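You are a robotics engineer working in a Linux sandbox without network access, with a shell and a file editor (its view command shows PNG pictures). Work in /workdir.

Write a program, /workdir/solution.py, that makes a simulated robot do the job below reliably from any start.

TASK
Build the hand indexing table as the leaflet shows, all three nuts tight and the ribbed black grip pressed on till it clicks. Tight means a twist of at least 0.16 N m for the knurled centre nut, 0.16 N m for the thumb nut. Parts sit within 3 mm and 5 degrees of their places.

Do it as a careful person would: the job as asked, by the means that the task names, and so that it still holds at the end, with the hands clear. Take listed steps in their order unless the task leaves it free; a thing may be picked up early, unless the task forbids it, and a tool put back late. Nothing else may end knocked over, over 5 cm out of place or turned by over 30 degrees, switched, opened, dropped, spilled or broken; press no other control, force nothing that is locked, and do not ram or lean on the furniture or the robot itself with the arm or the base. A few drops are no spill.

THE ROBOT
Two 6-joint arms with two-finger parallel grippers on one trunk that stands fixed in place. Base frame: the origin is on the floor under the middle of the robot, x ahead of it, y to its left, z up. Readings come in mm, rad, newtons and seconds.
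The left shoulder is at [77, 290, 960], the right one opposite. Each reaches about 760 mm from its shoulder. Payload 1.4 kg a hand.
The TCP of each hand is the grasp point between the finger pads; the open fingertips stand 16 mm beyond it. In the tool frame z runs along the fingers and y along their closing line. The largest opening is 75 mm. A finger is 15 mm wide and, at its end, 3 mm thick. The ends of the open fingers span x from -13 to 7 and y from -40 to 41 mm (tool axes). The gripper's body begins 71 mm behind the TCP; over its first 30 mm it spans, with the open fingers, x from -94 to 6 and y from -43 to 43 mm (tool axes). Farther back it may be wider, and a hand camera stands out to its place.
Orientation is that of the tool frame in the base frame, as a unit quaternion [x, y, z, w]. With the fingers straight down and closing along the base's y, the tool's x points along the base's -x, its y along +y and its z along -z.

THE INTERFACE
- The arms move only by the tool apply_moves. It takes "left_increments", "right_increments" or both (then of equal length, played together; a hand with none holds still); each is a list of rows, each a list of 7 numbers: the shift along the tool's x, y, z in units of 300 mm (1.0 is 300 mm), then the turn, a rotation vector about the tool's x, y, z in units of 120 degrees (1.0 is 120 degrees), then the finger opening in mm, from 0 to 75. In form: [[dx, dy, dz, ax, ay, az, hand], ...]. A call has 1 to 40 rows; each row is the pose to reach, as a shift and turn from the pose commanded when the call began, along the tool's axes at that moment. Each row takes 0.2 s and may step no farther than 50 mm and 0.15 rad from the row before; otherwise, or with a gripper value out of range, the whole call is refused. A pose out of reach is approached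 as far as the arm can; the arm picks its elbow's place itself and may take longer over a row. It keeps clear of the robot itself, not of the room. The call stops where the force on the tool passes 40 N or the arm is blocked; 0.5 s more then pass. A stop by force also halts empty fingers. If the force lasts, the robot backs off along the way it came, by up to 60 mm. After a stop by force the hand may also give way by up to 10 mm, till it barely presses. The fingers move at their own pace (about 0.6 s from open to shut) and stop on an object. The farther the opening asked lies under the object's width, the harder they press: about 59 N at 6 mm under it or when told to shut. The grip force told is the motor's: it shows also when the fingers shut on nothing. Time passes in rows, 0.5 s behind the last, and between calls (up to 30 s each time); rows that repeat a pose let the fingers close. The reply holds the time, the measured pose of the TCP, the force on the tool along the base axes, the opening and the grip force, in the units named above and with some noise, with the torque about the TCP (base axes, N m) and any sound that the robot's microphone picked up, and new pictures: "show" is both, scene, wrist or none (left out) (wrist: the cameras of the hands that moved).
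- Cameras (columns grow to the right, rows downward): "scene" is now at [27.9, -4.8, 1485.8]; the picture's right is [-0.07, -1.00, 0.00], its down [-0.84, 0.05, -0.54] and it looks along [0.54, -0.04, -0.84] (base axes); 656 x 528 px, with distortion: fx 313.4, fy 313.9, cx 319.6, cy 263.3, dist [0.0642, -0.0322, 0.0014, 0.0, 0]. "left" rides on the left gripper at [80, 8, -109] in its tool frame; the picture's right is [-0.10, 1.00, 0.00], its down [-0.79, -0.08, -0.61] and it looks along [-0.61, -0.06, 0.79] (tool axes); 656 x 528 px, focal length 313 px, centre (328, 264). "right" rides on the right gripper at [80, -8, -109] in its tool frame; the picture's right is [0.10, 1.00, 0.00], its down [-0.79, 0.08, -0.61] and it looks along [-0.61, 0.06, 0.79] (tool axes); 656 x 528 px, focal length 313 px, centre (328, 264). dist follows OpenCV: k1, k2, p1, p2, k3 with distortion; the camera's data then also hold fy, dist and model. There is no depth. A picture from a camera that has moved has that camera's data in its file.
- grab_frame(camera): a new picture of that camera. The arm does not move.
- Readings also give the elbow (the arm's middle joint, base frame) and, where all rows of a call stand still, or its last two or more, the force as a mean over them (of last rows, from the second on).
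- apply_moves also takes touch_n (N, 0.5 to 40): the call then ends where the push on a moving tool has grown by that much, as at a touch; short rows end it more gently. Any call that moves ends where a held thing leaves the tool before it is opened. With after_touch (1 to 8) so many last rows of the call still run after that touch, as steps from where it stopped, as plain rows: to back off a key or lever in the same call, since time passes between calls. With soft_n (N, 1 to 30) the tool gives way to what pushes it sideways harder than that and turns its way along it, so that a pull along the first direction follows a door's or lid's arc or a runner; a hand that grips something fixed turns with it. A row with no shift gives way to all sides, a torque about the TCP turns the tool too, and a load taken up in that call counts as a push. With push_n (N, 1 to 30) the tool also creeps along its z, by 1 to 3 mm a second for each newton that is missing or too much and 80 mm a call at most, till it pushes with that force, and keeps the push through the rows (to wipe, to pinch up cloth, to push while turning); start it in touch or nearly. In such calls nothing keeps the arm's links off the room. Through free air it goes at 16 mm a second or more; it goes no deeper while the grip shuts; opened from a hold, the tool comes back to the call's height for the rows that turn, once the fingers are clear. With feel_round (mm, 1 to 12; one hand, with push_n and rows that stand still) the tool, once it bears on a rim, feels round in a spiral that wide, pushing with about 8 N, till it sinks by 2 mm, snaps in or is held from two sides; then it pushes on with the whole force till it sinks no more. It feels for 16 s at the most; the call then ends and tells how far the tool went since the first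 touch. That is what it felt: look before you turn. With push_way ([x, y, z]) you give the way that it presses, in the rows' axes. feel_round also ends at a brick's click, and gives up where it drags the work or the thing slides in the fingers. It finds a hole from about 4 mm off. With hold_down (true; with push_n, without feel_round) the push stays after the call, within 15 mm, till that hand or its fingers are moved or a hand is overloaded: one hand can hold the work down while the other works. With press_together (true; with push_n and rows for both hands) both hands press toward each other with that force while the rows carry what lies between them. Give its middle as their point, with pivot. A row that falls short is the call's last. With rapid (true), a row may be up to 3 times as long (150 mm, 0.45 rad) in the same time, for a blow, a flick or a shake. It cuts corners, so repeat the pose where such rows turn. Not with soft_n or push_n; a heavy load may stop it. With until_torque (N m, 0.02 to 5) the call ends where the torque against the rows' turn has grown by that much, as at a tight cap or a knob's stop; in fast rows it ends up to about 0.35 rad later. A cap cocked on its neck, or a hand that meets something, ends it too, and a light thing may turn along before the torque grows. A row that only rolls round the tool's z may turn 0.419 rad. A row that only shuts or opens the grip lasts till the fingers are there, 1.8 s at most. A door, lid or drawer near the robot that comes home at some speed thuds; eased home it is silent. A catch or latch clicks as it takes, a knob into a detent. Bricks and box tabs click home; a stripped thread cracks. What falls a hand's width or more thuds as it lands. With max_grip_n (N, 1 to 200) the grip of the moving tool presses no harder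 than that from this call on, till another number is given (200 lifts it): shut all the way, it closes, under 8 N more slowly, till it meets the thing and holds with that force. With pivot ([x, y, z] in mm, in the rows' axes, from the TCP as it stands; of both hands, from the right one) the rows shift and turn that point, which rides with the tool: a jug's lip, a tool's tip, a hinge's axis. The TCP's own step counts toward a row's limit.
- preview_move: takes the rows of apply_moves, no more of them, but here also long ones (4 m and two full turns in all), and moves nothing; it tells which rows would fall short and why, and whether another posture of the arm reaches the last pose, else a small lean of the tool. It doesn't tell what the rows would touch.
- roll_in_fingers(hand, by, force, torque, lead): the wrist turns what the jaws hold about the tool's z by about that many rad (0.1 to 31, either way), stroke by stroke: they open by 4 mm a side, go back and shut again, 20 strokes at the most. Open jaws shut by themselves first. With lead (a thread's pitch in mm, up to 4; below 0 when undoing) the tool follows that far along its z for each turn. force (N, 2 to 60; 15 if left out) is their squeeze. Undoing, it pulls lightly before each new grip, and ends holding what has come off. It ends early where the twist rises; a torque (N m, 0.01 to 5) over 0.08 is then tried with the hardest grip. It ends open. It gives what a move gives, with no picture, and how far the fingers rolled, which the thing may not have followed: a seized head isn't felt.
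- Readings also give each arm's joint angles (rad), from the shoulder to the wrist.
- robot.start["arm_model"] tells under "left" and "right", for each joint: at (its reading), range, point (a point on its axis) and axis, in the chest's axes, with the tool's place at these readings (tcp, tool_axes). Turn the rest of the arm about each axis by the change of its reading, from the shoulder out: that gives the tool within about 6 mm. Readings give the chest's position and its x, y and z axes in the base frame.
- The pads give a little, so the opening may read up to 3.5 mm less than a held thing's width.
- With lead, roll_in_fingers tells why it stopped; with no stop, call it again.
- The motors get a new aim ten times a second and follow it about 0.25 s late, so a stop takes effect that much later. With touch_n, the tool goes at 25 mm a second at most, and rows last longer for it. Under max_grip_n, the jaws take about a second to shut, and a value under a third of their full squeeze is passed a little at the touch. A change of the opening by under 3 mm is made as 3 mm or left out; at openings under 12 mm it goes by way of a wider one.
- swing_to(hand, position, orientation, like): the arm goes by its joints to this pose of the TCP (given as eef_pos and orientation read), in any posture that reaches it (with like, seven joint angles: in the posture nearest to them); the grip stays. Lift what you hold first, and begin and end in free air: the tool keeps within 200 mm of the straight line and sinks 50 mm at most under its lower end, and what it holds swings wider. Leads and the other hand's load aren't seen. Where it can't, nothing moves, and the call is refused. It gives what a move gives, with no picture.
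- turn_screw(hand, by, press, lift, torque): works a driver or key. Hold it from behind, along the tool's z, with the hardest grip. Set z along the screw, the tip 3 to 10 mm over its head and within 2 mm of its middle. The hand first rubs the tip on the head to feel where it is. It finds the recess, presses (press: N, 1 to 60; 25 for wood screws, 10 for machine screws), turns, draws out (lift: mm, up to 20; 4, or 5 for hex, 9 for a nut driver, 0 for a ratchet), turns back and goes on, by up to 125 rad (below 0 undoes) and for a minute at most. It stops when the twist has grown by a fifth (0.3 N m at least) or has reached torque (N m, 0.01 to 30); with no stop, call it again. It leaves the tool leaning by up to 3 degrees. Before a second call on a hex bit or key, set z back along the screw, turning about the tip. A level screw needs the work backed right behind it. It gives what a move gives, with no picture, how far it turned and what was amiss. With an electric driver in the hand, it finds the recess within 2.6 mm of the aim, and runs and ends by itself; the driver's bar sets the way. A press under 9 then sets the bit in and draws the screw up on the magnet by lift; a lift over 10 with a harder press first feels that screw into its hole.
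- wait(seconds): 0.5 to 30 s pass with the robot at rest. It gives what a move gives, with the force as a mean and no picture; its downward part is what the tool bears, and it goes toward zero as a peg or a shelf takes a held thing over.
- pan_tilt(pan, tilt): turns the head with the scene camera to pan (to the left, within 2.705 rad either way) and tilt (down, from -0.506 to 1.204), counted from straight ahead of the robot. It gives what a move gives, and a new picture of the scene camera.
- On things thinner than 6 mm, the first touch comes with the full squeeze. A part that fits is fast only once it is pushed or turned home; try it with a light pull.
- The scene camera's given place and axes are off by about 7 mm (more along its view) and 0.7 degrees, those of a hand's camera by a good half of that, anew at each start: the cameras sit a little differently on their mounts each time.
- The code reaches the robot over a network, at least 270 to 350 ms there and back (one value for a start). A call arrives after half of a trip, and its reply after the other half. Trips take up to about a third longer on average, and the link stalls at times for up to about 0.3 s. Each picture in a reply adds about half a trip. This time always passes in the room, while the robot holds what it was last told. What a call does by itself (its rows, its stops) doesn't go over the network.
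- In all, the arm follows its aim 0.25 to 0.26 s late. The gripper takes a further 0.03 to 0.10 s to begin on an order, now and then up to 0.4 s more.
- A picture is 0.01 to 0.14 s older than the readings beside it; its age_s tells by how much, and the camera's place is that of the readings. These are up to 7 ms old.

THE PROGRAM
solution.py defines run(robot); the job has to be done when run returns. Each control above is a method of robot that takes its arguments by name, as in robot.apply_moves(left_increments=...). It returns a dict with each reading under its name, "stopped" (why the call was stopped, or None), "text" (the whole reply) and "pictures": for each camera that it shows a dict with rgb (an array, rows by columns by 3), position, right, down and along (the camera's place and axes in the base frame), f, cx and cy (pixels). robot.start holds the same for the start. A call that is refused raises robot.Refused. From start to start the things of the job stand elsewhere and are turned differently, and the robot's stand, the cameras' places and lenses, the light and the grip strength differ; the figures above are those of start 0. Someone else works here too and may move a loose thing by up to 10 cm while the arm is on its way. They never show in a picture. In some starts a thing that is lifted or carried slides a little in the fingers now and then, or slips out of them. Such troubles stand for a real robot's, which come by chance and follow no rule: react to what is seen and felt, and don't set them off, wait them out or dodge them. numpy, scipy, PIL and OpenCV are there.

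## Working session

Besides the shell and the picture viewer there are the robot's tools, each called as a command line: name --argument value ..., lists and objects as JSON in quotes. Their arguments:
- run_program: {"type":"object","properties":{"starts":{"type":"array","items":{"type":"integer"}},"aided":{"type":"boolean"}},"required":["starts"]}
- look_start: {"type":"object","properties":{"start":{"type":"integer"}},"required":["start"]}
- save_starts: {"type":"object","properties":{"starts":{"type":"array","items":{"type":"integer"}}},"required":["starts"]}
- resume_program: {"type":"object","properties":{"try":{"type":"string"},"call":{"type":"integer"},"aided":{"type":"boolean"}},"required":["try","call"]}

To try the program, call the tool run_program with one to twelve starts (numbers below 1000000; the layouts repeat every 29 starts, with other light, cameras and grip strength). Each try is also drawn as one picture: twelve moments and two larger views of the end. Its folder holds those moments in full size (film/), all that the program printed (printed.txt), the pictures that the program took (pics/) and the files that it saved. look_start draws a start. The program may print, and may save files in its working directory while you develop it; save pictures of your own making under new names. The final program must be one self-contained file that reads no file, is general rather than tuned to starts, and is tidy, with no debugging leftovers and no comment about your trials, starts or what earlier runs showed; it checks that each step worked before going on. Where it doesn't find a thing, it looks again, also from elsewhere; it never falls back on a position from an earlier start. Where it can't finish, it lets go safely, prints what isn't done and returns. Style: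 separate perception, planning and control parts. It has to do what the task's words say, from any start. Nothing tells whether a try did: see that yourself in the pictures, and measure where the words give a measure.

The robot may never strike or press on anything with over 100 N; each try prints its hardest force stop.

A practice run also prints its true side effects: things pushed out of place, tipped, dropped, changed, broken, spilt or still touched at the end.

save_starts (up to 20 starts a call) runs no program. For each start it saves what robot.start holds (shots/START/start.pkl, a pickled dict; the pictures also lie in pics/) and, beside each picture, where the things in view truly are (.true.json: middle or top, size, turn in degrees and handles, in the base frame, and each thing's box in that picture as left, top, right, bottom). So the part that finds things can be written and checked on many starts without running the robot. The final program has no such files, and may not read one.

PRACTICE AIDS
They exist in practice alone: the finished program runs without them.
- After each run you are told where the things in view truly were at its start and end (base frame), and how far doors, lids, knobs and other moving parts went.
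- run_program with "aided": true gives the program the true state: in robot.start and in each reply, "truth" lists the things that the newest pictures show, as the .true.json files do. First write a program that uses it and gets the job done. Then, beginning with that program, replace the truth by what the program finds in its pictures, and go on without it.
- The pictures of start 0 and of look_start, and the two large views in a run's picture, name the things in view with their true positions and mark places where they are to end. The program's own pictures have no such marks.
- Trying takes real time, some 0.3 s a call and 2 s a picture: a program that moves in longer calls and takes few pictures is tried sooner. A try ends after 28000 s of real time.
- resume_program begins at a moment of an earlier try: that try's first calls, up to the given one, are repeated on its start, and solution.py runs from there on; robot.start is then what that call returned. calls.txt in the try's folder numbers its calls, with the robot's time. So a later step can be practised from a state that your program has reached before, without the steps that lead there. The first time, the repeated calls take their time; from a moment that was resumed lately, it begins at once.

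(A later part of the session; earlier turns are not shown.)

```bash
cd /workdir && cat src/a_geometry.py src/b_models.py src/c_vision.py
```

```text
from collections import Counter, namedtuple
from contextlib import suppress
from copy import copy
from dataclasses import dataclass, field
from functools import cached_property, lru_cache
from itertools import compress, islice

import cv2
import numpy as np
from scipy.spatial import ConvexHull
from scipy.spatial.transform import Rotation

DEG = np.pi / 180
X, Y, Z = np.eye(3)


# ======================================================================================
# Geometry: poses are 4 x 4 matrices in mm; a twist is [shift, rotation vector]
# ======================================================================================

def unit(v):
    return v / np.maximum(np.linalg.norm(v, axis=-1, keepdims=True), 1e-12)


def rot(vector):
    vector = np.asarray(vector, float)
    return Rotation.from_rotvec(vector.reshape(-1, 3)).as_matrix().reshape(vector.shape + (3,))


def rotvec(R):
    return Rotation.from_matrix(R).as_rotvec()


def pose(p=(0, 0, 0), R=None):
    T = np.eye(4)
    T[:3, 3] = p
    if R is not None:
        T[:3, :3] = R
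    return T


def flat(x, y, z, yaw=0.0):
    return pose((x, y, z), rot(Z * yaw))


def inv(T):
    return pose(-T[:3, :3].T @ T[:3, 3], T[:3, :3].T)


def carry(T, points):
    return np.asarray(points, float) @ T[:3, :3].T + T[:3, 3]


def shifted(T, by):
    return pose(by) @ T


def from_twist(twist):
    return pose(twist[:3], rot(twist[3:]))


def to_twist(T):
    return np.r_[T[:3, 3], rotvec(T[:3, :3])]


def heading(T):
    return np.arctan2(T[1, 0], T[0, 0])


def wrap(angle, period=2 * np.pi):
    return (angle + period / 2) % period - period / 2


def spin(axis, angle, point=(0, 0, 0)):
    """The motion that turns about an axis through a point; angle may be an array."""
    R = rot(np.multiply.outer(angle, axis))
    T = np.tile(np.eye(4), R.shape[:-2] + (1, 1))
    T[..., :3, :3], T[..., :3, 3] = R, point - R @ np.asarray(point, float)
    return T


def angle_about(axis, a, b):
    """The turn about an axis that brings direction a nearest to b; all may be arrays."""
    return np.arctan2((axis * np.cross(a, b)).sum(-1), (a * b).sum(-1) - (axis * a).sum(-1) * (axis * b).sum(-1))


def apart(A, B):
    """The distance and the angle between two poses."""
    twist = to_twist(inv(A) @ B)
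    return np.linalg.norm(twist[:3]), np.linalg.norm(twist[3:])


class Solid:
    """A convex body given by its corners, with its faces and points along its edges."""

    def __init__(self, corners, colour, sharp=25 * DEG, spacing=1.2):
        self.corners, self.colour = np.asarray(corners, float), colour
        hull = ConvexHull(self.corners)
        self.planes = np.unique(hull.equations.round(5), axis=0)
        rows = []
        for face, (triangle, neighbours) in enumerate(zip(hull.simplices, hull.neighbors)):
            for k, other in enumerate(neighbours):
                n1, n2 = hull.equations[face, :3], hull.equations[other, :3]
                if other < face or n1 @ n2 > 0.99999:
                    continue
                a, b = self.corners[np.delete(triangle, k)]
                count = max(1, round(np.linalg.norm(b - a) / spacing))
                for s in (np.arange(count) + 0.5) / count:
                    rows.append(np.r_[a + s * (b - a), unit(b - a), n1, n2, n1 @ n2 < np.cos(sharp)])
        self.edges = np.array(rows)


def ring(radius, count=None):
    count = count or int(np.clip(4 * round(radius * 0.7), 16, 64))
    angles = (np.arange(count) + 0.5) * 2 * np.pi / count
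    return radius / np.cos(np.pi / count) ** 0.8 * np.c_[np.cos(angles), np.sin(angles)]


def box(xs, ys, zs, colour):
    return Solid([(x, y, z) for x in xs for y in ys for z in zs], colour)


def rod(radius, span, colour, at=(0, 0), axis=2):
    """A cylinder along a coordinate axis; at gives its other two coordinates."""
    return Solid(np.vstack([np.insert(ring(radius) + at, axis, end, axis=1) for end in span]), colour)


def hole(radius, centre, normal):
    """The rim of a round opening, as edge points."""
    normal = np.asarray(normal, float)
    u = unit(np.cross(normal, X if abs(normal[0]) < 0.9 else Y))
    spokes = unit(ring(radius, int(max(16, 5 * radius))) @ np.array([u, np.cross(normal, u)]))
    normals = np.tile(normal, (len(spokes), 1))
    return np.c_[centre + radius * spokes, np.cross(normal, spokes), normals, normals, np.ones(len(spokes))]


def line(a, b, normal, spacing=1.2):
    """A straight edge drawn on a face, as edge points."""
    a, b = np.asarray(a, float), np.asarray(b, float)
    count = max(1, round(np.linalg.norm(b - a) / spacing))
    return np.array([np.r_[a + s * (b - a), unit(b - a), normal, normal, 1] for s in (np.arange(count) + 0.5) / count])


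class Shape:
    """A rigid thing made of convex solids; marks are further edges, plain solids show none."""

    def __init__(self, solids, marks=(), plain=()):
        self.solids, self.marks = list(solids) + list(plain), marks
        self.planes = np.vstack([s.planes for s in self.solids])
        self.starts = np.cumsum([0] + [len(s.planes) for s in self.solids[:-1]])
        self.corners = np.vstack([s.corners for s in self.solids])
        self.colours = np.array([s.colour for s in self.solids])
        edges = np.vstack([s.edges for s in solids] + list(marks) + [np.zeros((0, 13))])
        p, n1, n2 = edges[:, :3], edges[:, 6:9], edges[:, 9:12]
        a, b, c = (self.distance(p + 0.05 * d) < 0 for d in (n1 - n2, n2 - n1, n1 + n2))
        seam = (edges[:, 12] > 0) & (np.abs((n1 * n2).sum(1)) < 0.9) & (a.astype(int) + b + c != 0)
        seam &= ~(c & (a != b))
        self.edges = edges[~seam & (self.distance(p) > -0.15)]

    @cached_property
    def probes(self):
        """Points all over the shape's edges, about 3 mm apart."""
        points = np.vstack([self.corners] + [s.edges[:, :3] for s in self.solids])
        return points[np.unique((points / 3).round(), axis=0, return_index=True)[1]]

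    @cached_property
    def bounds(self):
        return self.corners.min(0), self.corners.max(0)

    @cached_property
    def middle(self):
        return np.mean(self.bounds, axis=0)

    def distance(self, points):
        """About how far points lie outside the shape; negative inside."""
        heights = points @ self.planes[:, :3].T + self.planes[:, 3]
        return np.maximum.reduceat(heights, self.starts, axis=1).min(1)

    def cast(self, origin, rays):
        """For each ray the multiple of it at which it enters the shape, and the solid hit."""
        slope = (rays @ self.planes[:, :3].T).astype(np.float32)
        slope[slope == 0] = 1e-9
        t = -(self.planes[:, :3] @ origin + self.planes[:, 3]).astype(np.float32) / slope
        enter = np.maximum.reduceat(np.where(slope < 0, t, -np.inf), self.starts, axis=1)
        leave = np.minimum.reduceat(np.where(slope > 0, t, np.inf), self.starts, axis=1)
        enter = np.where((enter < leave) & (enter > 0), enter, np.inf)
        return enter.min(1), enter.argmin(1)


def gap(a, place_a, b, place_b, enough=15.0):
    """About how far two shapes are apart, up to enough; negative where they overlap."""
    result = enough
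    for shape, other, T in ((a, b, inv(place_a) @ place_b), (b, a, inv(place_b) @ place_a)):
        (low, high), hull = shape.bounds, carry(T, other.corners)
        if (hull.min(0) > high + enough).any() or (hull.max(0) < low - enough).any():
            return enough
        points = carry(T, other.probes)
        points = points[((points > low - result) & (points < high + result)).all(1)]
        result = shape.distance(points).min(initial=result)
    return result


# ======================================================================================
# Models: each part's axes are those it has in the finished table. The table's own frame
# has its origin on the bench under the spindle, x away from the robot and z up.
# ======================================================================================

BENCH = 740.0
WORM_X, WORM_Z, PEDESTAL_Y, PIN_SPACING = -43.6, 36.6, 44.0, 17.0


def lathe(profile, colour, at=(0, 0), axis=2, sharp=25 * DEG):
    """A convex turned body from (radius, place along the axis) pairs."""
    count = len(ring(profile[0][0]))
    return Solid(np.vstack([np.insert(ring(r, count) + at, axis, h, axis=1) for r, h in profile]), colour, sharp)


def base_shape():
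    def outline(inset, z):
        return [(x + (10 - inset) * np.cos(a), y + (10 - inset) * np.sin(a), z)
                for k, (x, y) in enumerate([(46, 50), (-70, 50), (-70, -50), (46, -50)])
                for a in (90 * k + np.arange(0, 91, 15)) * DEG]

    solids = [Solid(outline(0, 0) + outline(0, 12.5) + outline(1.5, 14), "grey"),
              rod(7.9, (14, 84.5), "light"), rod(3.9, (84.5, 93), "light")]
    for s in (1, -1):
        across = (s * PEDESTAL_Y - 6.9, s * PEDESTAL_Y + 6.9)
        solids += [lathe([(4.75, 14), (4.75, 14.5), (2.8, 16.3)], "dark", at, sharp=55 * DEG)
                   for at in ((43, s * 47), (-69, s * 18))]
        solids += [box((WORM_X + t * 10.4, WORM_X + t * 23.9), across, (14, 36.6), "grey") for t in (1, -1)]
        solids += [box((WORM_X - 10.4, WORM_X + 10.4), across, (14, 23.3), "grey"),
                   rod(2.85, (36.6, 45.8), "light", (WORM_X + PIN_SPACING, s * PEDESTAL_Y)),
                   rod(2.9, (36.6, 58.1), "light", (WORM_X - PIN_SPACING, s * PEDESTAL_Y))]
    return Shape(solids)


def bearing_shape():
    return Shape([rod(23.8, (12.2, 17), "steel"), rod(23.8, (0, 4.8), "steel")],
                 [hole(8.1, 17 * Z, Z), hole(8.1, 0 * Z, -Z)], [rod(21.3, (4.8, 12.2), "dark")])


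def wheel_shape():
    return Shape([rod(33.6, (0, 11.8), "brass"), rod(17.8, (11.8, 30), "brass")], [hole(8.1, 30 * Z, Z), hole(8.1, 0 * Z, -Z)])


def plate_shape():
    marks = [hole(8.3, 26 * Z, Z), hole(8.3, 0 * Z, -Z)]
    for k in range(4):
        slot = carry(flat(0, 0, 12, k * np.pi / 2), [(45, 3.75, 0), (24, 3.75, 0), (24, -3.75, 0), (45, -3.75, 0)])
        marks += [line(a, b, Z) for a, b in zip(slot, slot[1:])]
    return Shape([rod(47.55, (0, 12), "steel"), rod(17.8, (12, 26), "steel")], marks)


def nut_shape(radius, collar, bore, colour):
    return Shape([rod(radius, (4, 14), colour), rod(collar, (0, 4), colour)],
                 [hole(bore, 14 * Z, Z), hole(bore, 0 * Z, -Z)])


def arch(radius, centre, side, up):
    """The half of a hole's rim that lies up (1) or down (-1) from its centre, on a face towards side * y."""
    rim = hole(radius, np.array(centre), side * Y)
    rim[:, 9:12] = -up * Z
    return rim[(rim[:, 2] - centre[2]) * up > 0]


def shell_shape():
    solids, marks = [], []
    for s in (1, -1):
        solids += [box((s * 6, s * 10.2), (-7.5, 7.5), (3.2, 16), "brass")]
        solids += [box((s * 6, s * 13.05), (t * 7.5, t * 11.25), (0, 16), "brass") for t in (1, -1)]
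        marks += [arch(6, (0, s * 11.25, 16), s, -1), line((-6, s * 11.25, 0), (6, s * 11.25, 0), s * Y)]
    return Shape(solids, marks, [box((-6, 6), (-11.25, 11.25), (3.2, 10), "brass")])


def clamp_shape():
    legs = [box((s * 6, s * 23.95), (-6.9, 6.9), (0, 6), "red") for s in (1, -1)]
    holes = [hole(3.15, np.array([s * PIN_SPACING, 0, z]), n) for s in (1, -1) for z, n in ((15.4, Z), (0, -Z))]
    shape = Shape([box((-23.95, 23.95), (-6.9, 6.9), (6, 15.4), "red")] + legs, holes)
    notch = (np.abs(shape.edges[:, 0]) < 6.1) & (np.abs(shape.edges[:, 2] - 3.1) < 3)
    shape.edges = np.vstack([shape.edges[~notch]] + [arch(6, (0, s * 6.9, 0), s, 1) for s in (1, -1)])
    return shape


def worm_shape():
    """The thread's outline is too jagged to serve as an edge."""
    spans = ((5.95, (-61, 55.8)), (4.9, (-74.6, -61)), (8.9, (-31.4, -26.9)), (8.9, (26.9, 31.4)))
    return Shape([rod(r, span, "steel", axis=1) for r, span in spans], plain=[rod(10.7, (-17.8, 17.8), "steel", axis=1)])


def cradle_solids():
    posts = [box((s * 6.5, s * 15.9), (t * 39.9, t * 47.9), (-16.3, 2.4), "light") for s in (1, -1) for t in (1, -1)]
    return [box((-20, 20), (-56, 56), (-16.7, -16.3), "light")] + posts


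def grip_solids():
    return [lathe([(20, 11), (20, -8.6), (18.4, -10.2)], "dark", axis=1)]


def grip_marks():
    return [hole(4.4, 11 * Y, Y), hole(12.5, -10.2 * Y, -Y)]


def stand_solids():
    rails = [box((s * 13.6, s * 18.7), (-17.8, 17.8), (-20.6, -16.1), "light") for s in (1, -1)]
    return [box((-26, 26), (-20, 20), (-21, -20.6), "light")] + rails


def gear_shape():
    return Shape([rod(26, (0, 18), "orange")], [hole(5.5, 18 * Z, Z)])


def leaflet_shape():
    """A leaning card; its top edge hardly shows against the wall."""
    side = [(0, 0), (193, 0), (134, 265)]
    shape = Shape([Solid([(x, y, z) for x, z in side for y in (-210, 210)], "light", spacing=6)])
    shape.edges = shape.edges[shape.edges[:, 2] < 200]
    return shape


@lru_cache(maxsize=None)
def finger_shape(opening):
    """The two fingers at a whole number of millimetres apart, in the tool's frame."""
    # z, x at the camera's side, x at the back, y inside, y outside
    sections = [(15.5, 6, -6.5, 0, 2.8), (-5, 6, -24, 0.3, 6.5), (-11, 6, -30, 0.5, 7.6), (-50, 7, -78, 2.5, 24),
                (-64, 7, -94, 3, 25.5)]
    return Shape([], plain=[
        Solid([(x, s * (y + opening / 2), c[0]) for c in pair for x in c[1:3] for y in c[3:]], "dark", spacing=3)
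        for s in (1, -1) for pair in zip(sections, sections[1:])])


def wrist_shape():
    """The gripper's body, the wrist behind it, and the camera on its stalk."""
    boxes = [((-94, 9), (-46, 46), (-101, -61)), ((-84, -4), (-42, 42), (-215, -101)),
             ((-4, 80), (-14, 14), (-140, -108)), ((66, 106), (-28, 28), (-142, -100))]
    return Shape([], plain=[Solid([(x, y, z) for x in xs for y in ys for z in zs], "dark", spacing=4)
                            for xs, ys, zs in boxes])


@lru_cache(maxsize=None)
def hand_marks(opening):
    """The edges of the hand that its own camera sees."""
    lines = [([(5.44, -0.69, 15), (6.33, 2.36, 15), (5.84, 7.48, -11.3), (6.3, 23.6, -51.2)], X),
             ([(5.44, -0.69, 15), (8.86, 2.55, -50)], X),
             ([(-5.89, -0.08, 15), (-23.57, 0.31, -5), (-39.59, 1.63, -22)], -Y)]
    marks = [hole(1.08, np.array([2.13, y, -80.0]), -Z) for y in (-19.94, 0, 19.94)] * 3
    for flip in ([1, 1, 1], [1, -1, 1]):
        for points, normal in lines:
            points = (points + Y * opening / 2) * flip
            marks += [line(a, b, normal * flip) for a, b in zip(points, points[1:])]
    return Shape([], marks, [box((-84, -4), (-42, 42), (-215, -150), "dark")])


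BASE, LEAFLET, WRIST = base_shape(), leaflet_shape(), wrist_shape()
PALM = Shape([], plain=WRIST.solids[:2])
LEAFLET_FOOT = Shape([Solid([(x, y, z) for x, z in ((0, 0), (25, 0), (25, 50)) for y in (-210, 210)], "light")])
PLATFORM = Shape([], plain=[Solid([(x, y, z) for x in (-100, 173) for y in (-420, 420) for z in (700, 915)], "dark",
                                  spacing=8)])


# ======================================================================================
# Perception I: one picture. Colours tell roughly where a thing is, edges tell exactly.
# A "body" is a pair of a shape and its pose; here poses are in the camera's frame.
# ======================================================================================

COLOURS = ["bench", "light", "steel", "grey", "dark", "red", "brass", "orange"]
Fit = namedtuple("Fit", "T cov support count")


def ramp(value, low, high):
    return np.clip((value - low) / (high - low), 0, 1)


def root(cov):
    values, vectors = np.linalg.eigh(cov)
    return vectors * np.sqrt(np.maximum(values, 1e-12))


class View:
    """A picture without distortion; T is the pose of its camera."""

    def __init__(self, picture):
        self.rgb, self.f = picture["rgb"], picture["f"]
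        self.centre = np.array([picture["cx"], picture["cy"]]) - 0.5
        if picture.get("dist") is not None:
            given, ideal = (np.array([[self.f, 0, self.centre[0]], [0, fy, self.centre[1]], [0, 0, 1]])
                            for fy in (picture.get("fy", self.f), self.f))
            self.rgb = cv2.undistort(self.rgb, given, np.asarray(picture["dist"], float), None, ideal)
        axes = np.c_[picture["right"], picture["down"], picture["along"]]
        self.T = pose(picture["position"], Rotation.from_matrix(axes).as_matrix())
        self.size = np.array(self.rgb.shape[1::-1])
        self.image = cv2.GaussianBlur(np.sqrt(self.rgb.astype(np.float32) / 255 + 0.02), (0, 0), 0.6)

    def project(self, points):
        return points[..., :2] / np.maximum(points[..., 2:], 1) * self.f + self.centre

    def rays(self, pixels):
        return np.concatenate([(pixels - self.centre) / self.f, np.ones(pixels.shape[:-1] + (1,))], -1)

    def shows(self, pixels, border=3):
        return ((pixels > border) & (pixels < self.size - 1 - border)).all(-1)

    @staticmethod
    def sample(image, pixels):
        pixels = pixels.astype(np.float32)
        return cv2.remap(image, pixels[..., 0], pixels[..., 1], cv2.INTER_LINEAR, borderMode=cv2.BORDER_REPLICATE)

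    @cached_property
    def colours(self):
        """How well each pixel suits each of COLOURS, judged against the green bench near it."""
        r, g, b = cv2.split(np.log(cv2.GaussianBlur(self.rgb.astype(np.float32), (0, 0), 0.6) + 8))
        tones = np.dstack([r - g, b - g, g])
        lit = g > min(np.log(50), np.median(g))
        green = lit & (r - g < np.percentile((r - g)[lit], 2) + 0.09)
        sums = cv2.GaussianBlur(np.dstack([tones, np.ones_like(g)]) * green[..., None], (0, 0), 25)
        bench = (sums[..., :3] + 0.02 * np.median(tones[green], axis=0)) / (sums[..., 3:] + 0.02)
        redness, blueness, brightness = cv2.split((tones - bench).astype(np.float32))
        red = ramp(redness + 0.6 * blueness, 0.33, 0.48)
        warm = ramp(-blueness, 0.1, 0.25) * (1 - red)
        orange = ramp(redness - 0.75 + 0.58 * np.exp(1.4 * blueness), -0.04, 0.04)
        clipped = ramp(r, np.log(240), np.log(255))
        black = ramp(-brightness, 0.55, 0.85) * (1 - red)
        neutral = ramp(redness, 0.06, 0.15) * (1 - warm) * (1 - red)
        light = neutral * ramp(brightness, -0.3, -0.05)
        dark = np.maximum(neutral * ramp(-brightness, 0.1, 0.35), black)
        glint = neutral * ramp(brightness, 0.15, 0.4)
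        other = np.maximum.reduce([ramp(redness, 0.06, 0.15), warm, black])
        return np.dstack([1 - other, light, np.maximum(light, 0.4 * other * (1 - warm) * (1 - red)),
                          neutral * (0.5 + 0.5 * ramp(blueness, 0.08, 0.18)), dark, red,
                          np.maximum(warm * (1 - 0.5 * orange), 0.5 * glint),
                          np.maximum(warm * (0.5 + 0.5 * np.maximum(orange, 0.8 * clipped)), 0.5 * glint)])

    @cached_property
    def edge_directions(self):
        """The picture's gradient directions, as doubled angles so that both polarities count."""
        image = cv2.GaussianBlur(self.image, (0, 0), 1.0)
        gx, gy = cv2.Sobel(image, -1, 1, 0) / 8, cv2.Sobel(image, -1, 0, 1) / 8
        xx, xy, yy = (gx * gx).sum(2), (gx * gy).sum(2), (gy * gy).sum(2)
        return cv2.GaussianBlur(np.dstack([xx - yy, 2 * xy]) / (xx + yy + 0.02 ** 2)[..., None], (0, 0), 1.2)

    def cover(self, bodies, grow=2):
        """The pixels that the bodies take up."""
        mask = np.zeros(self.rgb.shape[:2], np.uint8)
        for shape, T in bodies:
            for solid in shape.solids:
                points = carry(T, solid.corners)
                if points[:, 2].max() > 20:
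                    points[:, 2] = np.maximum(points[:, 2], 5)
                    cv2.fillConvexPoly(mask, cv2.convexHull(self.project(points).round().astype(np.int32)), 1)
        return cv2.dilate(mask, np.ones((2 * grow + 1,) * 2, np.uint8)) > 0


def template(view, shape, T):
    """Points on a body with the colour each should show, and points of the bench round it."""
    outline = view.project(carry(T, shape.corners))
    step = max(0.7, np.sqrt(cv2.contourArea(cv2.convexHull(outline.astype(np.float32))) / 130),
               np.sqrt(np.prod(np.ptp(outline, axis=0)) / 1200))
    blur = round(1.6 / step)
    low, high = outline.min(0) - (blur + 2.5) * step, outline.max(0) + (blur + 3) * step
    pixels = np.stack(np.meshgrid(*(np.arange(a, b, step) for a, b in zip(low, high))), -1)
    rays, back = view.rays(pixels).reshape(-1, 3), inv(T)
    depth, solid = shape.cast(back[:3, 3], rays @ back[:3, :3].T)
    inside = np.isfinite(depth)
    away = cv2.distanceTransform((~inside).reshape(pixels.shape[:2]).astype(np.uint8), cv2.DIST_L2, 3).ravel()
    keep = inside | ((away > blur + 0.5) & (away < blur + 2.5))
    colour = np.where(inside, np.array([COLOURS.index(c) for c in shape.colours])[solid], 0)
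    return (rays * np.where(inside, depth, T[2, 3])[:, None])[keep], colour[keep]


def likeness(view, points, colour, hidden, enough=0.7):
    """How well a template, laid at each of several places, suits the picture: 0 to 1. It counts less where not
    enough of it is in view."""
    pixels = view.project(points)
    u, v = np.moveaxis(np.clip(pixels.round(), 0, view.size - 1).astype(int), -1, 0)
    seen = view.shows(pixels) & ~hidden[v, u]
    suits = view.colours[v, u, colour] * seen
    body, bench = colour > 0, colour == 0
    share = seen[..., body].sum(-1) / max(1, body.sum())
    within = suits[..., body].sum(-1) / (seen[..., body].sum(-1) + 1)
    around = (suits[..., bench].sum(-1) + 3) / (seen[..., bench].sum(-1) + 5)
    return within * around * ramp(share, 0.1, enough) * (0.8 + 0.2 * share)


def search(view, shape, rest, turns, low, high, hidden, count=4):
    """The best (likeness, pose in the room) of a shape that lies as in rest, within a rectangle."""
    corners = carry(rest, shape.corners)
    extent, middle = np.ptp(corners, axis=0), (corners.min(0) + corners.max(0)) / 2
    step = np.clip(extent[:2].min() / 7, 2.5, 8)
    yaws = np.linspace(*turns, 1 + int(np.ptp(turns) * extent[:2].max() / (3 * step)))
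    places = np.mgrid[low[0]:high[0]:step, low[1]:high[1]:step, 0:1].reshape(3, -1).T
    camera = inv(view.T)
    centres = carry(camera, places + middle * Z)
    pixels = view.project(centres)
    ahead = view.shows(pixels) & (centres[:, 2] > extent.max() / 2 + 30)
    places, pixels = places[ahead], pixels[ahead].astype(int)
    hint = view.colours[..., COLOURS.index(shape.colours[0])] * ~hidden
    places = places[cv2.blur(hint, (7, 7))[pixels[:, 1], pixels[:, 0]] > 0.2]
    scores, best_yaws = np.zeros(len(places)), np.zeros(len(places))
    cells = (places[:, :2] // 80) @ [1, 1000]
    for cell in np.unique(cells):
        group = np.flatnonzero(cells == cell)
        centre = places[group].mean(0)
        shifts = (places[group] - centre) @ camera[:3, :3].T
        for yaw in yaws:
            points, colour = template(view, shape, camera @ flat(*centre, yaw) @ pose(-middle * [1, 1, 0]) @ rest)
            score = likeness(view, points + shifts[:, None], colour, hidden)
            best_yaws[group] = np.where(score > scores[group], yaw, best_yaws[group])
            scores[group] = np.maximum(score, scores[group])
            if score.max() < 0.1:
                break
    found = []
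    while len(found) < count and scores.max(initial=0) > 0.15:
        k = scores.argmax()
        found.append((scores[k], flat(*places[k], best_yaws[k]) @ pose(-middle * [1, 1, 0]) @ rest))
        scores[np.linalg.norm(places - places[k], axis=1) < 0.6 * extent[:2].max()] = 0
    return found


def home_in(view, shape, guess, cov, hidden, count):
    """Some poses in which a body's colours suit the picture best, bred from a very uncertain guess."""
    random, spread = np.random.default_rng(0), root(cov)
    mean, scatter = np.zeros(6), 1.6 * np.eye(6)
    for _ in range(7):
        T = guess @ from_twist(spread @ mean)
        points, colour = template(view, shape, T)
        trials = mean + random.standard_normal((900, 6)) @ scatter.T
        twists = trials @ spread.T
        moved = carry(inv(T), points) @ rot(twists[:, 3:]).transpose(0, 2, 1) + twists[:, None, :3]
        score = likeness(view, carry(guess, moved), colour, hidden) - 0.003 * (trials ** 2).sum(1)
        best = trials[np.argsort(-score)[:60]]
        mean, scatter = best.mean(0), 1.15 * root(np.cov(best.T))
    return [guess @ from_twist(spread @ trial) for trial in (mean, *best[:count - 1])]


def edge_normals(view, T, edges):
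    along = unit(view.project(carry(T, edges[:, :3] + 0.05 * edges[:, 3:6])) - view.project(carry(T, edges[:, :3])))
    return np.c_[-along[:, 1], along[:, 0]]


def visible_edges(view, shape, T, others=()):
    """A body's creases and outlines that neither it nor the other bodies hide."""
    eye, edges = inv(T)[:3, 3], shape.edges
    a, b = ((edges[:, k:k + 3] * (eye - edges[:, :3])).sum(1) > 0 for k in (6, 9))
    edges = edges[(a != b) | (a & (edges[:, 12] > 0))]
    points = carry(T, edges[:, :3])
    keep = (points[:, 2] > 20) & view.shows(view.project(points))
    edges, points = edges[keep], points[keep]
    keep = shape.cast(eye, edges[:, :3] - eye)[0] > 1 - 1 / points[:, 2]
    edges, points = edges[keep], points[keep]
    pixels, normals, depth = view.project(points), edge_normals(view, T, edges), points[:, 2:]
    keep = np.ones(len(edges), bool)
    for other, place in others:
        back = inv(place)
        for side in (-2, 2):
            rays = (view.rays(pixels + side * normals) * depth) @ back[:3, :3].T
            keep &= other.cast(back[:3, 3], rays)[0] > 1 - 1.5 / depth[:, 0]
    return edges[keep]


def edge_candidates(view, pixels, normals, reach):
    """Offsets and strengths of the four clearest picture edges across each model edge."""
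    steps, along = np.arange(-reach - 1, reach + 1.01, 0.5), np.c_[normals[:, 1], -normals[:, 0]]
    at = pixels[:, None] + steps[:, None] * normals[:, None]
    a, b, c = (view.sample(view.image, at + k * along[:, None]) for k in (-1.2, 0, 1.2))
    mean = (a + b + c) / 3
    slope = np.linalg.norm(mean[:, 2:] - mean[:, :-2], axis=2)
    sideways = np.linalg.norm(a - c, axis=2)[:, 2:-2] / 2.4
    left, peak, right = slope[:, :-2], slope[:, 1:-1], slope[:, 2:]
    strength = (peak > left) * (peak >= right) * peak ** 4
    strength /= (peak ** 2 + 0.03 ** 2) * (peak ** 2 + 4 * sideways ** 2 + 1e-9)
    offset = steps[2:-2] + 0.25 * (left - right) / np.minimum(left - 2 * peak + right, -1e-6)
    best = np.argsort(-strength, axis=1)[:, :4]
    strength = np.take_along_axis(strength, best, 1)
    return np.where(strength > 0, np.take_along_axis(offset, best, 1), 0), strength


def edge_motion(view, T, edges, normals):
    """Pixels that each edge moves across itself for a twist of the body."""
    points = carry(T, edges[:, :3])
    gain = (np.c_[normals, -(normals * points[:, :2]).sum(1) / points[:, 2]] * view.f / points[:, 2:]) @ T[:3, :3]
    return np.c_[gain, np.cross(edges[:, :3], gain)]


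def slide(view, shape, T, cov, others, reach):
    """The pose moved to where its edges, slid over the picture by up to reach pixels, lie best."""
    edges = visible_edges(view, shape, T, others)
    if len(edges) < 8:
        return T
    edges = edges[::max(1, len(edges) // 250)]
    n, spread = edge_normals(view, T, edges), root(cov)
    shifts = np.mgrid[-reach:reach + 1:1.5, -reach:reach + 1:1.5].reshape(2, -1).T
    found = view.sample(view.edge_directions, view.project(carry(T, edges[:, :3]))[:, None] + shifts)
    agreement = found[..., 0] * (n[:, :1] ** 2 - n[:, 1:] ** 2) + found[..., 1] * 2 * n[:, :1] * n[:, 1:]
    J, weight = edge_motion(view, T, edges, n) @ spread, 10 / len(edges)
    wanted = n @ shifts[agreement.mean(0).argmax()]
    return T @ from_twist(spread @ np.linalg.solve(np.eye(6) + weight * J.T @ J, weight * J.T @ wanted))


def fit_edges(view, shape, guess, cov, others=(), reaches=(8, 4, 2.5), start=None):
    """The likeliest pose of a body, given a guess with the covariance of its twist."""
    spread = root(cov)
    u = np.zeros(6) if start is None else np.linalg.solve(spread, to_twist(inv(guess) @ start))
    for reach in reaches:
        T = guess @ from_twist(spread @ u)
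        edges = visible_edges(view, shape, T, others)
        if len(edges) < 12:
            return Fit(guess, cov, 0.0, 0)
        normals = edge_normals(view, T, edges)
        offset, strength = edge_candidates(view, view.project(carry(T, edges[:, :3])), normals, reach)
        J, change = edge_motion(view, T, edges, normals) @ spread, np.zeros(6)
        for sigma in np.geomspace(reach / 2, max(0.45, reach / 8), 10):
            weight = strength * np.exp(-0.5 * ((offset - (J @ change)[:, None]) / sigma) ** 2)
            weight /= (weight.sum(1, keepdims=True) + 0.25) * sigma ** 2 * (1 + len(edges) / 150)
            information = np.eye(6) + (J.T * weight.sum(1)) @ J
            change = np.linalg.solve(information, J.T @ (weight * offset).sum(1) - u)
        u = u + change
    support = (strength * np.exp(-0.5 * ((offset - (J @ change)[:, None]) / 0.6) ** 2)).max(1).mean()
    return Fit(guess @ from_twist(spread @ u), spread @ np.linalg.solve(information, spread.T), support, len(edges))


def locate(view, shape, guess, cov, others=(), reach=12):
    """fit_edges from the guess itself and from the best slide of it; the better of the two."""
    starts = (None, slide(view, shape, guess, cov, others, reach))
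    return max((fit_edges(view, shape, guess, cov, others, (6, 3.5, 2.5), start) for start in starts),
               key=lambda fit: fit.support)
```

```bash
cd /workdir && cat src/d_parts.py src/f_world.py
```

```text
# ======================================================================================
# Models: the kinds of part, how they may lie, how they may be held and where they go
# ======================================================================================

LEANS = np.arange(-20, 51, 5)


@dataclass(eq=False)
class Grasp:
    T: np.ndarray  # the tool's pose in the part's frame
    width: float
    cost: float


def leaning(lean):
    """The hand's orientation with the fingers down and leaning by so many degrees towards x, the camera behind."""
    return rot(-Y * lean * DEG) @ np.diag([-1.0, 1, -1])


def pinches(at, width, yaw=0, leans=LEANS, cost=0.0):
    """Grasps from above with the fingers' lowest point over at; with yaw 0 they close along y."""
    grasps = []
    for lean in leans:
        R, tip = leaning(lean), np.array([2, 0, 6.2 * np.sign(lean)]) * np.sin(lean * DEG)
        grasps.append(Grasp(flat(*at, yaw * DEG) @ pose(tip - 15.5 * R[:, 2], R), width, cost + (lean / 25) ** 2))
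    return grasps


def turns(axis, degrees):
    return spin(axis, np.arange(0, 360, degrees) * DEG)


def set_down(shape, R):
    """The pose in which a shape that is turned by R touches the bench, with its middle over the origin."""
    return pose([*-(R @ shape.middle)[:2], BENCH - (shape.corners @ R[2]).min()], R)


class Rest:
    """A way in which a part may lie on the bench: with a direction of its own pointing down."""

    def __init__(self, kind, down):
        self.kind, self.down = kind, down
        axis = X if down[2] else np.cross(down, -Z)
        R = rot(axis * np.arccos(-down[2]))
        self.T = pose((set_down(kind.shape, R)[2, 3] + kind.underside) * Z, R)
        self.same, self.alike = (some[some[:, :3, :3] @ down @ down > 0.999] for some in (kind.same, kind.alike))
        self.yaws = (0, 2 * np.pi / len(self.same) if len(self.same) <= 2 else 0)  # headings that look different

    @cached_property
    def grasps(self):
        """Plain grasps from above."""
        corners = carry(self.T, self.kind.shape.corners)
        at, size = [*carry(self.T, self.kind.shape.middle)[:2], BENCH + 3], np.ptp(corners, axis=0)
        return [Grasp(inv(self.T) @ grasp.T, width, grasp.cost) for yaw, width in ((0, size[1]), (90, size[0]))
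                for grasp in pinches(at, width, yaw) if width < 55]

    @cached_property
    def tippings(self):
        """Grasps in which the part can be tipped by a right angle towards its usual rest, with its pose after it."""
        shape, down, found = self.kind.shape, self.down, []
        others = [rest.down for rest in self.kind.rests[:2] if abs(rest.down @ down) < 0.01]
        for new_down in others[:1]:
            reaches = [n * min(((shape.corners - shape.middle) @ n).max() - 6.9, 5) for n in (down, new_down)]
            for before, after in ((-38, 46), (46, -38)):
                z = np.cos(before * DEG) * down + np.sin(abs(before) * DEG) * new_down
                x = np.sign(before) * unit(down - z * (z @ down))
                R = np.c_[x, np.cross(z, x), z]
                grasp = Grasp(pose(shape.middle + sum(reaches) - 15.5 * z, R), np.ptp(shape.corners @ R[:, 1]), 0)
                found.append((grasp, set_down(shape, leaning(after) @ R.T)))
        return found


@dataclass(eq=False)
class Kind:
    name: str
    shape: Shape
    weight: float  # N
    seats: list = ()  # places in the table's frame; none for a thing that is no part of the table
    grasps: list = ()
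    same: np.ndarray = field(default_factory=lambda: turns(Z, 180))  # the turns after which it is held the same way
    alike: np.ndarray = None  # the turns after which it may be fitted just as well
    entry: float = 0.0  # how far from its seat it first meets the table
    way: np.ndarray = field(default_factory=lambda: -Z)  # the direction in which it goes on
    falls: tuple = ()  # the directions that may point down after a fall; first one at right angles to -z
    underside: float = 0.0  # how far it reaches below its shape
    twists: tuple = (0,)  # degrees by which a rough look may mistake its heading
    crispness: float = 1.0  # how clearly its edges show on the bench
    squeeze: float = 0.0  # of a nut: the grip in N with which the fingers slip on it only when it is well tight
    holder: "Kind" = None  # what it lies in at first; both have the same frame

    def __post_init__(self):
        self.alike = self.same if self.alike is None else self.alike
        self.rests = [Rest(self, down) for down in (-Z, *self.falls)]
        if self.holder:
            self.nested = Shape(self.shape.solids + self.holder.shape.solids, self.shape.marks)


def both_sides(x, z):
    return [pose((x, s * PEDESTAL_Y, z)) for s in (1, -1)]


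GEAR = Kind("sample gear", gear_shape(), 1.0, same=turns(Z, 10))
CRADLE = Kind("worm's cradle", Shape(cradle_solids()), 0.4, underside=3.3)
STAND = Kind("grip's stand", Shape(stand_solids()), 0.2, underside=3)
BEARING = Kind("thrust bearing", bearing_shape(), 1.6, [pose(14 * Z)], pinches((0, 0, 4), 47), turns(Z, 10),
               entry=79, falls=(X,))
WHEEL = Kind("worm wheel", wheel_shape(), 4.2, [pose(31 * Z)], pinches((0, 0, 15.5), 35), turns(Z, 10),
             entry=62, falls=(Z,))
SHELL = Kind("half shell", shell_shape(), 0.3, both_sides(WORM_X, 20.7),
             pinches((0, 0, 3), 22.5) + pinches((0, 0, 3), 26, 90, cost=1), entry=16, falls=(X, Y, Z), twists=(0, 90))
WORM = Kind("worm shaft", worm_shape(), 1.9, [pose((WORM_X, 0, WORM_Z))],
            [g for yaw, cost in ((90, 1.5), (-90, 0)) for g in pinches((0, -68, -7), 10, yaw, LEANS[::2], cost)],
            turns(Y, 7.5), entry=8, underside=-0.4, crispness=0.7, holder=CRADLE)
CLAMP = Kind("saddle clamp", clamp_shape(), 0.2, both_sides(WORM_X, 36.6),
             pinches((0, 0, 5), 48, 90) + pinches((-15, 0, 5), 14, cost=1) + pinches((15, 0, 5), 14, cost=1),
             entry=21.5, falls=(Y, Z))
THUMB_NUT = Kind("thumb nut", nut_shape(12.3, 7, 3.15, "dark"), 0.2, both_sides(WORM_X - PIN_SPACING, 53),
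                 pinches((0, 0, 3.5), 24), turns(Z, 10), entry=5.2, falls=(X, Z), squeeze=38)
GRIP = Kind("hand grip", Shape(grip_solids(), grip_marks()), 0.3, [pose((WORM_X, -72, WORM_Z))],
            [g for yaw in (90, -90) for g in pinches((0, -1, -8), 40, yaw, np.arange(-20, 41, 10))],
            turns(Y, 7.5), entry=14, way=Y, falls=(Y, -Y), holder=STAND)
PLATE = Kind("face plate", plate_shape(), 2.5, [pose(61 * Z)], pinches((0, 0, 14), 34.5), turns(Z, 10), turns(Z, 90),
             entry=32, falls=(Z,), twists=tuple(range(0, 90, 10)))
CENTRE_NUT = Kind("centre nut", nut_shape(15.85, 9, 4.15, "orange"), 0.3, [pose(87 * Z)], pinches((0, 0, 3.5), 31),
                  turns(Z, 10), entry=6, falls=(X, Z), squeeze=31)
STEPS = [BEARING, WHEEL, SHELL, WORM, CLAMP, THUMB_NUT, GRIP, PLATE, CENTRE_NUT]


# ======================================================================================
# Perception III: what lies where on the bench, kept up to date from all three cameras
# ======================================================================================

Match = namedtuple("Match", "quality rest expected fit")
WORK_AREA = np.array([170, -560]), np.array([850, 620])


def spread(R, shift, turn):
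    """The covariance of a body's twist, from deviations along and about its parent's axes."""
    both = np.kron(np.eye(2), R)
    return both.T @ np.diag(np.r_[np.broadcast_to(shift, 3), np.broadcast_to(turn, 3) * DEG] ** 2) @ both


def model_noise(T, share):
    """What a small error in a body's size does to its pose before the camera."""
    toward = np.r_[inv(T)[:3, 3] * share, 0, 0, 0]
    return np.outer(toward, toward) + spread(np.eye(3), 0.1, 0.08)


def depth_off(T, goal, way, eye):
    """How far a body seen at T is short of goal, given that it is on the way there and that its distance from the
    eye is uncertain."""
    off, ray = (goal - T)[:3, 3], unit(T[:3, 3] - eye)
    across = ray - way * (ray @ way)
    return (off - ray * np.clip(off @ across / (across @ across + 0.03), -7, 7)) @ way


def nearest(poses, T):
    """Of several poses the one that is turned least from T."""
    return poses[np.einsum("nij,ij->n", poses[:, :3, :3], T[:3, :3]).argmax()]


def level(T, rest):
    """The pose nearest to T in which a body lies as in rest."""
    return pose([*T[:2, 3], rest[2, 3]], rot(Z * heading(T @ inv(rest))) @ rest[:3, :3])


@dataclass(eq=False)
class Part:
    kind: Kind
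    T: np.ndarray = None  # None while it is in a hand or its place isn't known
    rest: Rest = None  # None unless it lies on the bench
    in_holder: bool = False
    checked: bool = False  # whether a hand's camera has seen it where it is
    sought: bool = False  # whether it has been looked for before the building began
    handled: bool = False  # whether it may have fallen over
    last: np.ndarray = None  # where it was before it was lost
    seat: np.ndarray = None  # the pose on the table that it has been brought to
    fitted: bool = False
    dragged: float = 0.0  # mm in all
    mishaps: Counter = field(default_factory=Counter)  # costs for the arms and grasps that didn't work with it

    def lose(self, last):
        self.T, self.last, self.seat, self.checked, self.fitted = None, last, None, False, False
        self.rest = (self.kind.holder if self.in_holder else self.kind).rests[0]

    @property
    def shape(self):
        return self.kind.nested if self.in_holder else self.kind.shape

    @property
    def middle(self):
        return carry(self.T, self.kind.shape.middle)

    @property
    def loose(self):
        return self.T is not None and self.seat is None

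    @property
    def overturned(self):
        return self.rest in self.kind.rests[1:]

    def holds(self):
        """The grasps that suit how it lies, and the turns of the part after which they suit as well."""
        return (self.rest.grasps, self.rest.same) if self.overturned else (self.kind.grasps, self.kind.same)


class World:
    def __init__(self):
        self.base = self.leaflet = None
        self.parts = [Part(kind, in_holder=bool(kind.holder)) for kind in STEPS for _ in kind.seats] + [Part(GEAR)]
        for part in self.parts:
            part.lose(None)

    def bodies(self, but=None):
        """All known bodies in the room; of the part left out, its holder stays."""
        known = [(BASE, self.base), (LEAFLET, self.leaflet)]
        known += [(part.shape, part.T) for part in self.parts if part is not but]
        if but is not None and but.in_holder:
            known.append((but.kind.holder.shape, but.T))
        return [(shape, T) for shape, T in known if T is not None]

    def lift(self, part):
        """Notes that a part has been taken up."""
        if part.in_holder:
            self.parts.append(Part(part.kind.holder, part.T, part.rest, checked=True))
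        part.T, part.in_holder, part.handled = None, False, True

    def open_seats(self, part):
        """The places on the table that are still to be filled by a part of this kind."""
        taken = [other.seat[:3, 3] for other in self.parts if other.kind is part.kind and other is not part
                 and other.seat is not None]
        seats = [self.base @ seat for seat in part.kind.seats]
        return [seat for seat in seats if all(np.linalg.norm(seat[:3, 3] - place) > 5 for place in taken)]

    def needed(self, kinds):
        """The bodies that parts of some kinds make up on their way to their seats."""
        return [(kind.shape, shifted(self.base @ seat, -kind.way * short))
                for kind in kinds for seat in kind.seats for short in (0, kind.entry + 6)]

    def foreseen(self, kind):
        """The world as it will be when it is a kind's turn."""
        later = copy(self)
        later.parts = [copy(part) if part.kind in STEPS[:STEPS.index(kind)] else part for part in self.parts]
        for part in [part for part in later.parts if part not in self.parts and part.seat is None]:
            later.lift(part)
            part.T = part.seat = later.open_seats(part)[0]
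        return later

    def find_fixtures(self, view, hands):
        """Finds the base and the leaflet in a picture of the whole bench."""
        camera, on_bench = inv(view.T), pose(BENCH * Z)
        hidden = view.cover([(shape, camera @ T) for shape, T in hands])
        found = search(view, BASE, on_bench, (-0.4, 0.4), *WORK_AREA, hidden, 1)
        if not found or found[0][0] < 0.55:
            return False
        fit = locate(view, BASE, camera @ found[0][1], spread(np.eye(3), [8, 8, 0.1], [0.1, 0.1, 5]), reach=4)
        base = level(view.T @ fit.T, on_bench)
        found = search(view, LEAFLET_FOOT, on_bench, (-0.4, 0.4), base[:2, 3] + [60, -350], base[:2, 3] + [450, 350],
                       hidden | view.cover([(BASE, fit.T)]), 1)
        if not found or fit.support < 0.25:
            return False
        cov = spread(np.eye(3), [8, 15, 0.5], [0.3, 0.3, 3])
        fit = max((locate(view, LEAFLET, camera @ found[0][1] @ pose(y * Y), cov, reach=6)
                   for y in range(-175, 176, 25)), key=lambda fit: fit.support)
        self.base, self.leaflet = base, level(view.T @ fit.T, on_bench)
        return fit.support > 0.57

    def sightings(self, part, view, hands, count):
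        """The places in a picture of the whole bench where a part may lie, the likeliest first."""
        hidden = view.cover([(shape, inv(view.T) @ T) for shape, T in self.bodies() + hands], 1)
        yaws = (-0.9, 0.9) if part.in_holder else part.rest.yaws
        return search(view, part.shape, part.rest.T, yaws, *WORK_AREA, hidden, count)

    def survey(self, view, hands):
        """Looks over the whole bench for the table's parts, largest first, and then for other things."""
        for part in sorted(self.parts, key=lambda p: -np.prod(np.ptp(p.kind.shape.corners, axis=0)) * bool(p.kind.seats)):
            if part.T is None:
                part.T = next((T for score, T in self.sightings(part, view, hands, 1) if score > 0.4), None)


class Eye:
    """One picture from a hand's camera, and what it tells about the arm and the things in it."""

    def __init__(self, arm, view, world):
        self.arm, self.model, self.view, self.world, self.q = arm, arm.model, view, world, arm.q
        self.model.moved_to(self.q)

    @property
    def camera(self):
        self.view.T = self.model.camera(self.q)
        return self.view.T

    def hand(self):
        tool = inv(self.model.mount())
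        return [(finger_shape(round(self.arm.width)), tool), (PALM, tool)]

    def others(self, part=None, load=True):
        """All that may hide a part, or the base when there is none, in the camera's frame."""
        camera, arm = inv(self.camera), self.arm
        bodies = [(shape, camera @ T) for shape, T in self.world.bodies(part) if part or shape is not BASE]
        if arm.load and load:
            bodies.append((arm.load.part.kind.shape, inv(self.model.mount()) @ arm.load.T))
        return self.hand() + bodies

    def see_hand(self):
        """Corrects the camera's mount by the hand's own edges."""
        marks = hand_marks(round(self.arm.width))
        expected = self.model.expect(lambda x: inv(self.model.mount(x)), spread(np.eye(3), [0.4, 0.4, 0.7], 0.15))
        T, cov, _ = expected
        starts = [None] + [slide(self.view, marks, shifted(T, Z * z), cov, (), 24) for z in (-8, -4, 0, 4, 8)]
        fit = max((fit_edges(self.view, marks, T, cov, start=start) for start in starts), key=lambda fit: fit.support)
        if fit.support > 0.35:
            self.model.learn(expected, fit)
        return fit.support > 0.35

    def expect(self, T, shift=0, turn=0, share=0.001):
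        noise = model_noise(inv(self.camera) @ T, share) + spread(T[:3, :3], shift, turn)
        return self.model.expect(lambda x: inv(self.model.camera(self.q, x)) @ T, noise)

    def see_base(self):
        """Corrects the arm's model by the base; tells whether it was seen well."""
        base, others = self.world.base, self.others()
        expected = self.expect(base)
        T, cov, _ = expected
        fits = [locate(self.view, BASE, T, cov, others)]
        if np.trace(cov[:3, :3]) > 4 ** 2:
            fits += [fit_edges(self.view, BASE, T, cov, self.hand(), (20, 12, 6, 3.5, 2.5), rough)
                     for rough in home_in(self.view, BASE, T, cov, self.view.cover(self.hand()), 3)]
        fit = max(fits, key=lambda fit: fit.support)
        if fit.support > 0.35 and fit.count > 120:
            self.model.learn(expected, fit)
            return True
        return False

    def match(self, part, rest, radius):
        """The best Match for a part that lies in a given way within a radius of where it was."""
        others = [body for body in self.others(part) if not (part.in_holder and body[0] is part.kind.holder.shape)]
        hidden, centre, best = self.view.cover(others), part.middle[:2], Match(0, rest, None, None)
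        yaws = heading(part.T) + np.array([-0.7, 0.7]) if part.in_holder else rest.yaws
        found = search(self.view, part.shape, rest.T, yaws, centre - radius, centre + radius, hidden, 2)
        for rough in [level(part.T, rest.T)] * (rest is part.rest) + [T for score, T in found if score > 0.35]:
            for twist in part.kind.twists:
                turned = spin(Z, twist * DEG, carry(rough, part.kind.shape.middle)) @ rough
                expected = self.expect(turned, [5, 5, 0.2], [0.3, 0.3, 15], 0.006)
                fit = locate(self.view, part.shape, *expected[:2], others)
                fit = fit._replace(support=fit.support / (1 if part.in_holder else part.kind.crispness))
                if fit.count > 40 and fit.support > 0.25:
                    in_view = 0.3 if fit.count > 300 and fit.support > 0.4 else 0.7
                    quality = fit.support * likeness(self.view, *template(self.view, part.shape, fit.T), hidden, in_view)
                    best = max(best, Match(quality, rest, expected, fit), key=lambda match: match.quality)
        return best

    def see_part(self, part, radius):
        """Finds a loose part within a radius of where it was; tells whether it did. Of the ways in which it may lie,
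        that one counts which explains most edges."""
        if part.rest is None:
            seen = self.see_near(part, part.T)
            part.T = part.T if seen is None else seen
            return seen is not None
        rests = part.kind.rests if part.handled and not part.in_holder else [part.rest]
        matches = [match for match in (self.match(part, rest, radius) for rest in rests) if match.quality > 0.15]
        if not matches:
            return False
        log('   rests', [(m.rest.down.astype(int).tolist(), round(float(m.quality), 2), round(float(m.fit.support), 2), m.fit.count) for m in matches]) if len(rests) > 1 else 0
        match = max(matches, key=lambda m: m.quality * (m.fit.support - 0.25) * m.fit.count)
        self.model.learn(match.expected, match.fit)
        seen = level(self.camera @ match.fit.T, match.rest.T)
        part.T = seen if part.in_holder else nearest(seen @ match.rest.alike, part.T)
        part.rest, part.checked = match.rest, True
        return True

    def vacant(self, part):
        """Whether bare bench shows where a part should lie."""
        points, colour = template(self.view, part.shape, inv(self.camera) @ part.T)
        pixels = self.view.project(points[colour > 0])
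        u, v = pixels[self.view.shows(pixels)].round().astype(int).T
        bench = self.view.colours[v, u, 0] * ~self.view.cover(self.others(part))[v, u]
        return bench.sum() > 0.6 * len(pixels)

    def see_around(self, point, but=None):
        """Checks the loose parts round a point; one that has gone from its place and isn't near it is lost."""
        for part in self.world.parts:
            if part is but or not part.loose or np.linalg.norm(part.middle - point) > 140:
                continue
            middle = carry(inv(self.camera), part.middle)
            if middle[2] > 100 and self.view.shows(self.view.project(middle), 25) and not self.see_part(part, 15):
                if self.vacant(part) and not self.see_part(part, 120):
                    part.lose(part.T)

    def see_load(self):
        """Measures how the held part sits in the fingers; tells whether it was seen there. Its distance from the
        camera shows poorly, so half of that is taken from where it was gripped."""
        load, camera = self.arm.load, inv(self.model.mount())
        shape, others, R = load.part.kind.shape, self.others(load.part, False), load.T[:3, :3]
        firm = locate(self.view, shape, camera @ load.gripped, spread(R, [1.2, 0.5, 1.2], [0.7, 1.5, 0.7]), others)
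        slid = locate(self.view, shape, camera @ load.T, spread(R, [4, 0.7, 4], [2, 8, 2]), others)
        fit = slid if slid.support > firm.support + 0.06 else firm
        if fit.support < 0.4:
            swung = max((locate(self.view, shape, camera @ T, spread(T[:3, :3], [3, 0.7, 3], [2, 6, 2]), others)
                         for T in spin(Y, np.arange(-60, 61, 10) * DEG, 10 * Z) @ load.first),
                        key=lambda fit: fit.support * (fit.count > 40))
            if swung.count > 40 and swung.support > max(0.35, fit.support + 0.12):
                fit, load.gripped = swung, inv(camera) @ swung.T
        if fit.support < 0.22:
            return False
        ray = unit(fit.T[:3, 3])
        load.T = inv(camera) @ shifted(fit.T, 0.5 * ray * (ray @ (camera @ load.gripped - fit.T)[:3, 3]))
        if fit is slid:
            load.gripped = load.T
        return True

    def see_seated(self, part):
        """How far a part is short of its seat; None unless it is seen straight on the way there."""
        kind, others = part.kind, self.others(part)
        fits = [locate(self.view, kind.shape, *self.expect(shifted(part.seat, -kind.way * short),
                                                           0.5 + 2 * np.abs(kind.way), 0.7, 0.003)[:2], others)
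                for short in np.arange(0, min(kind.entry, 30) + 1, 5)]
        best = max(fits, key=lambda fit: fit.support * (fit.count > 30))
        askew = locate(self.view, kind.shape, *self.expect(part.seat, 3, 5, 0.004)[:2], others)
        if best.count <= 30 or best.support < max(0.22, askew.support - 0.16):
            return None
        return depth_off(self.camera @ best.T, part.seat, kind.way, self.camera[:3, 3])

    def see_near(self, part, place):
        """The pose in which a part is seen close to a given one, or None."""
        T, cov, _ = self.expect(place, 2, 3, 0.004)
        fit = locate(self.view, part.kind.shape, T, cov, self.others(part))
        return self.camera @ fit.T if fit.support > 0.22 and fit.count > 30 else None
```

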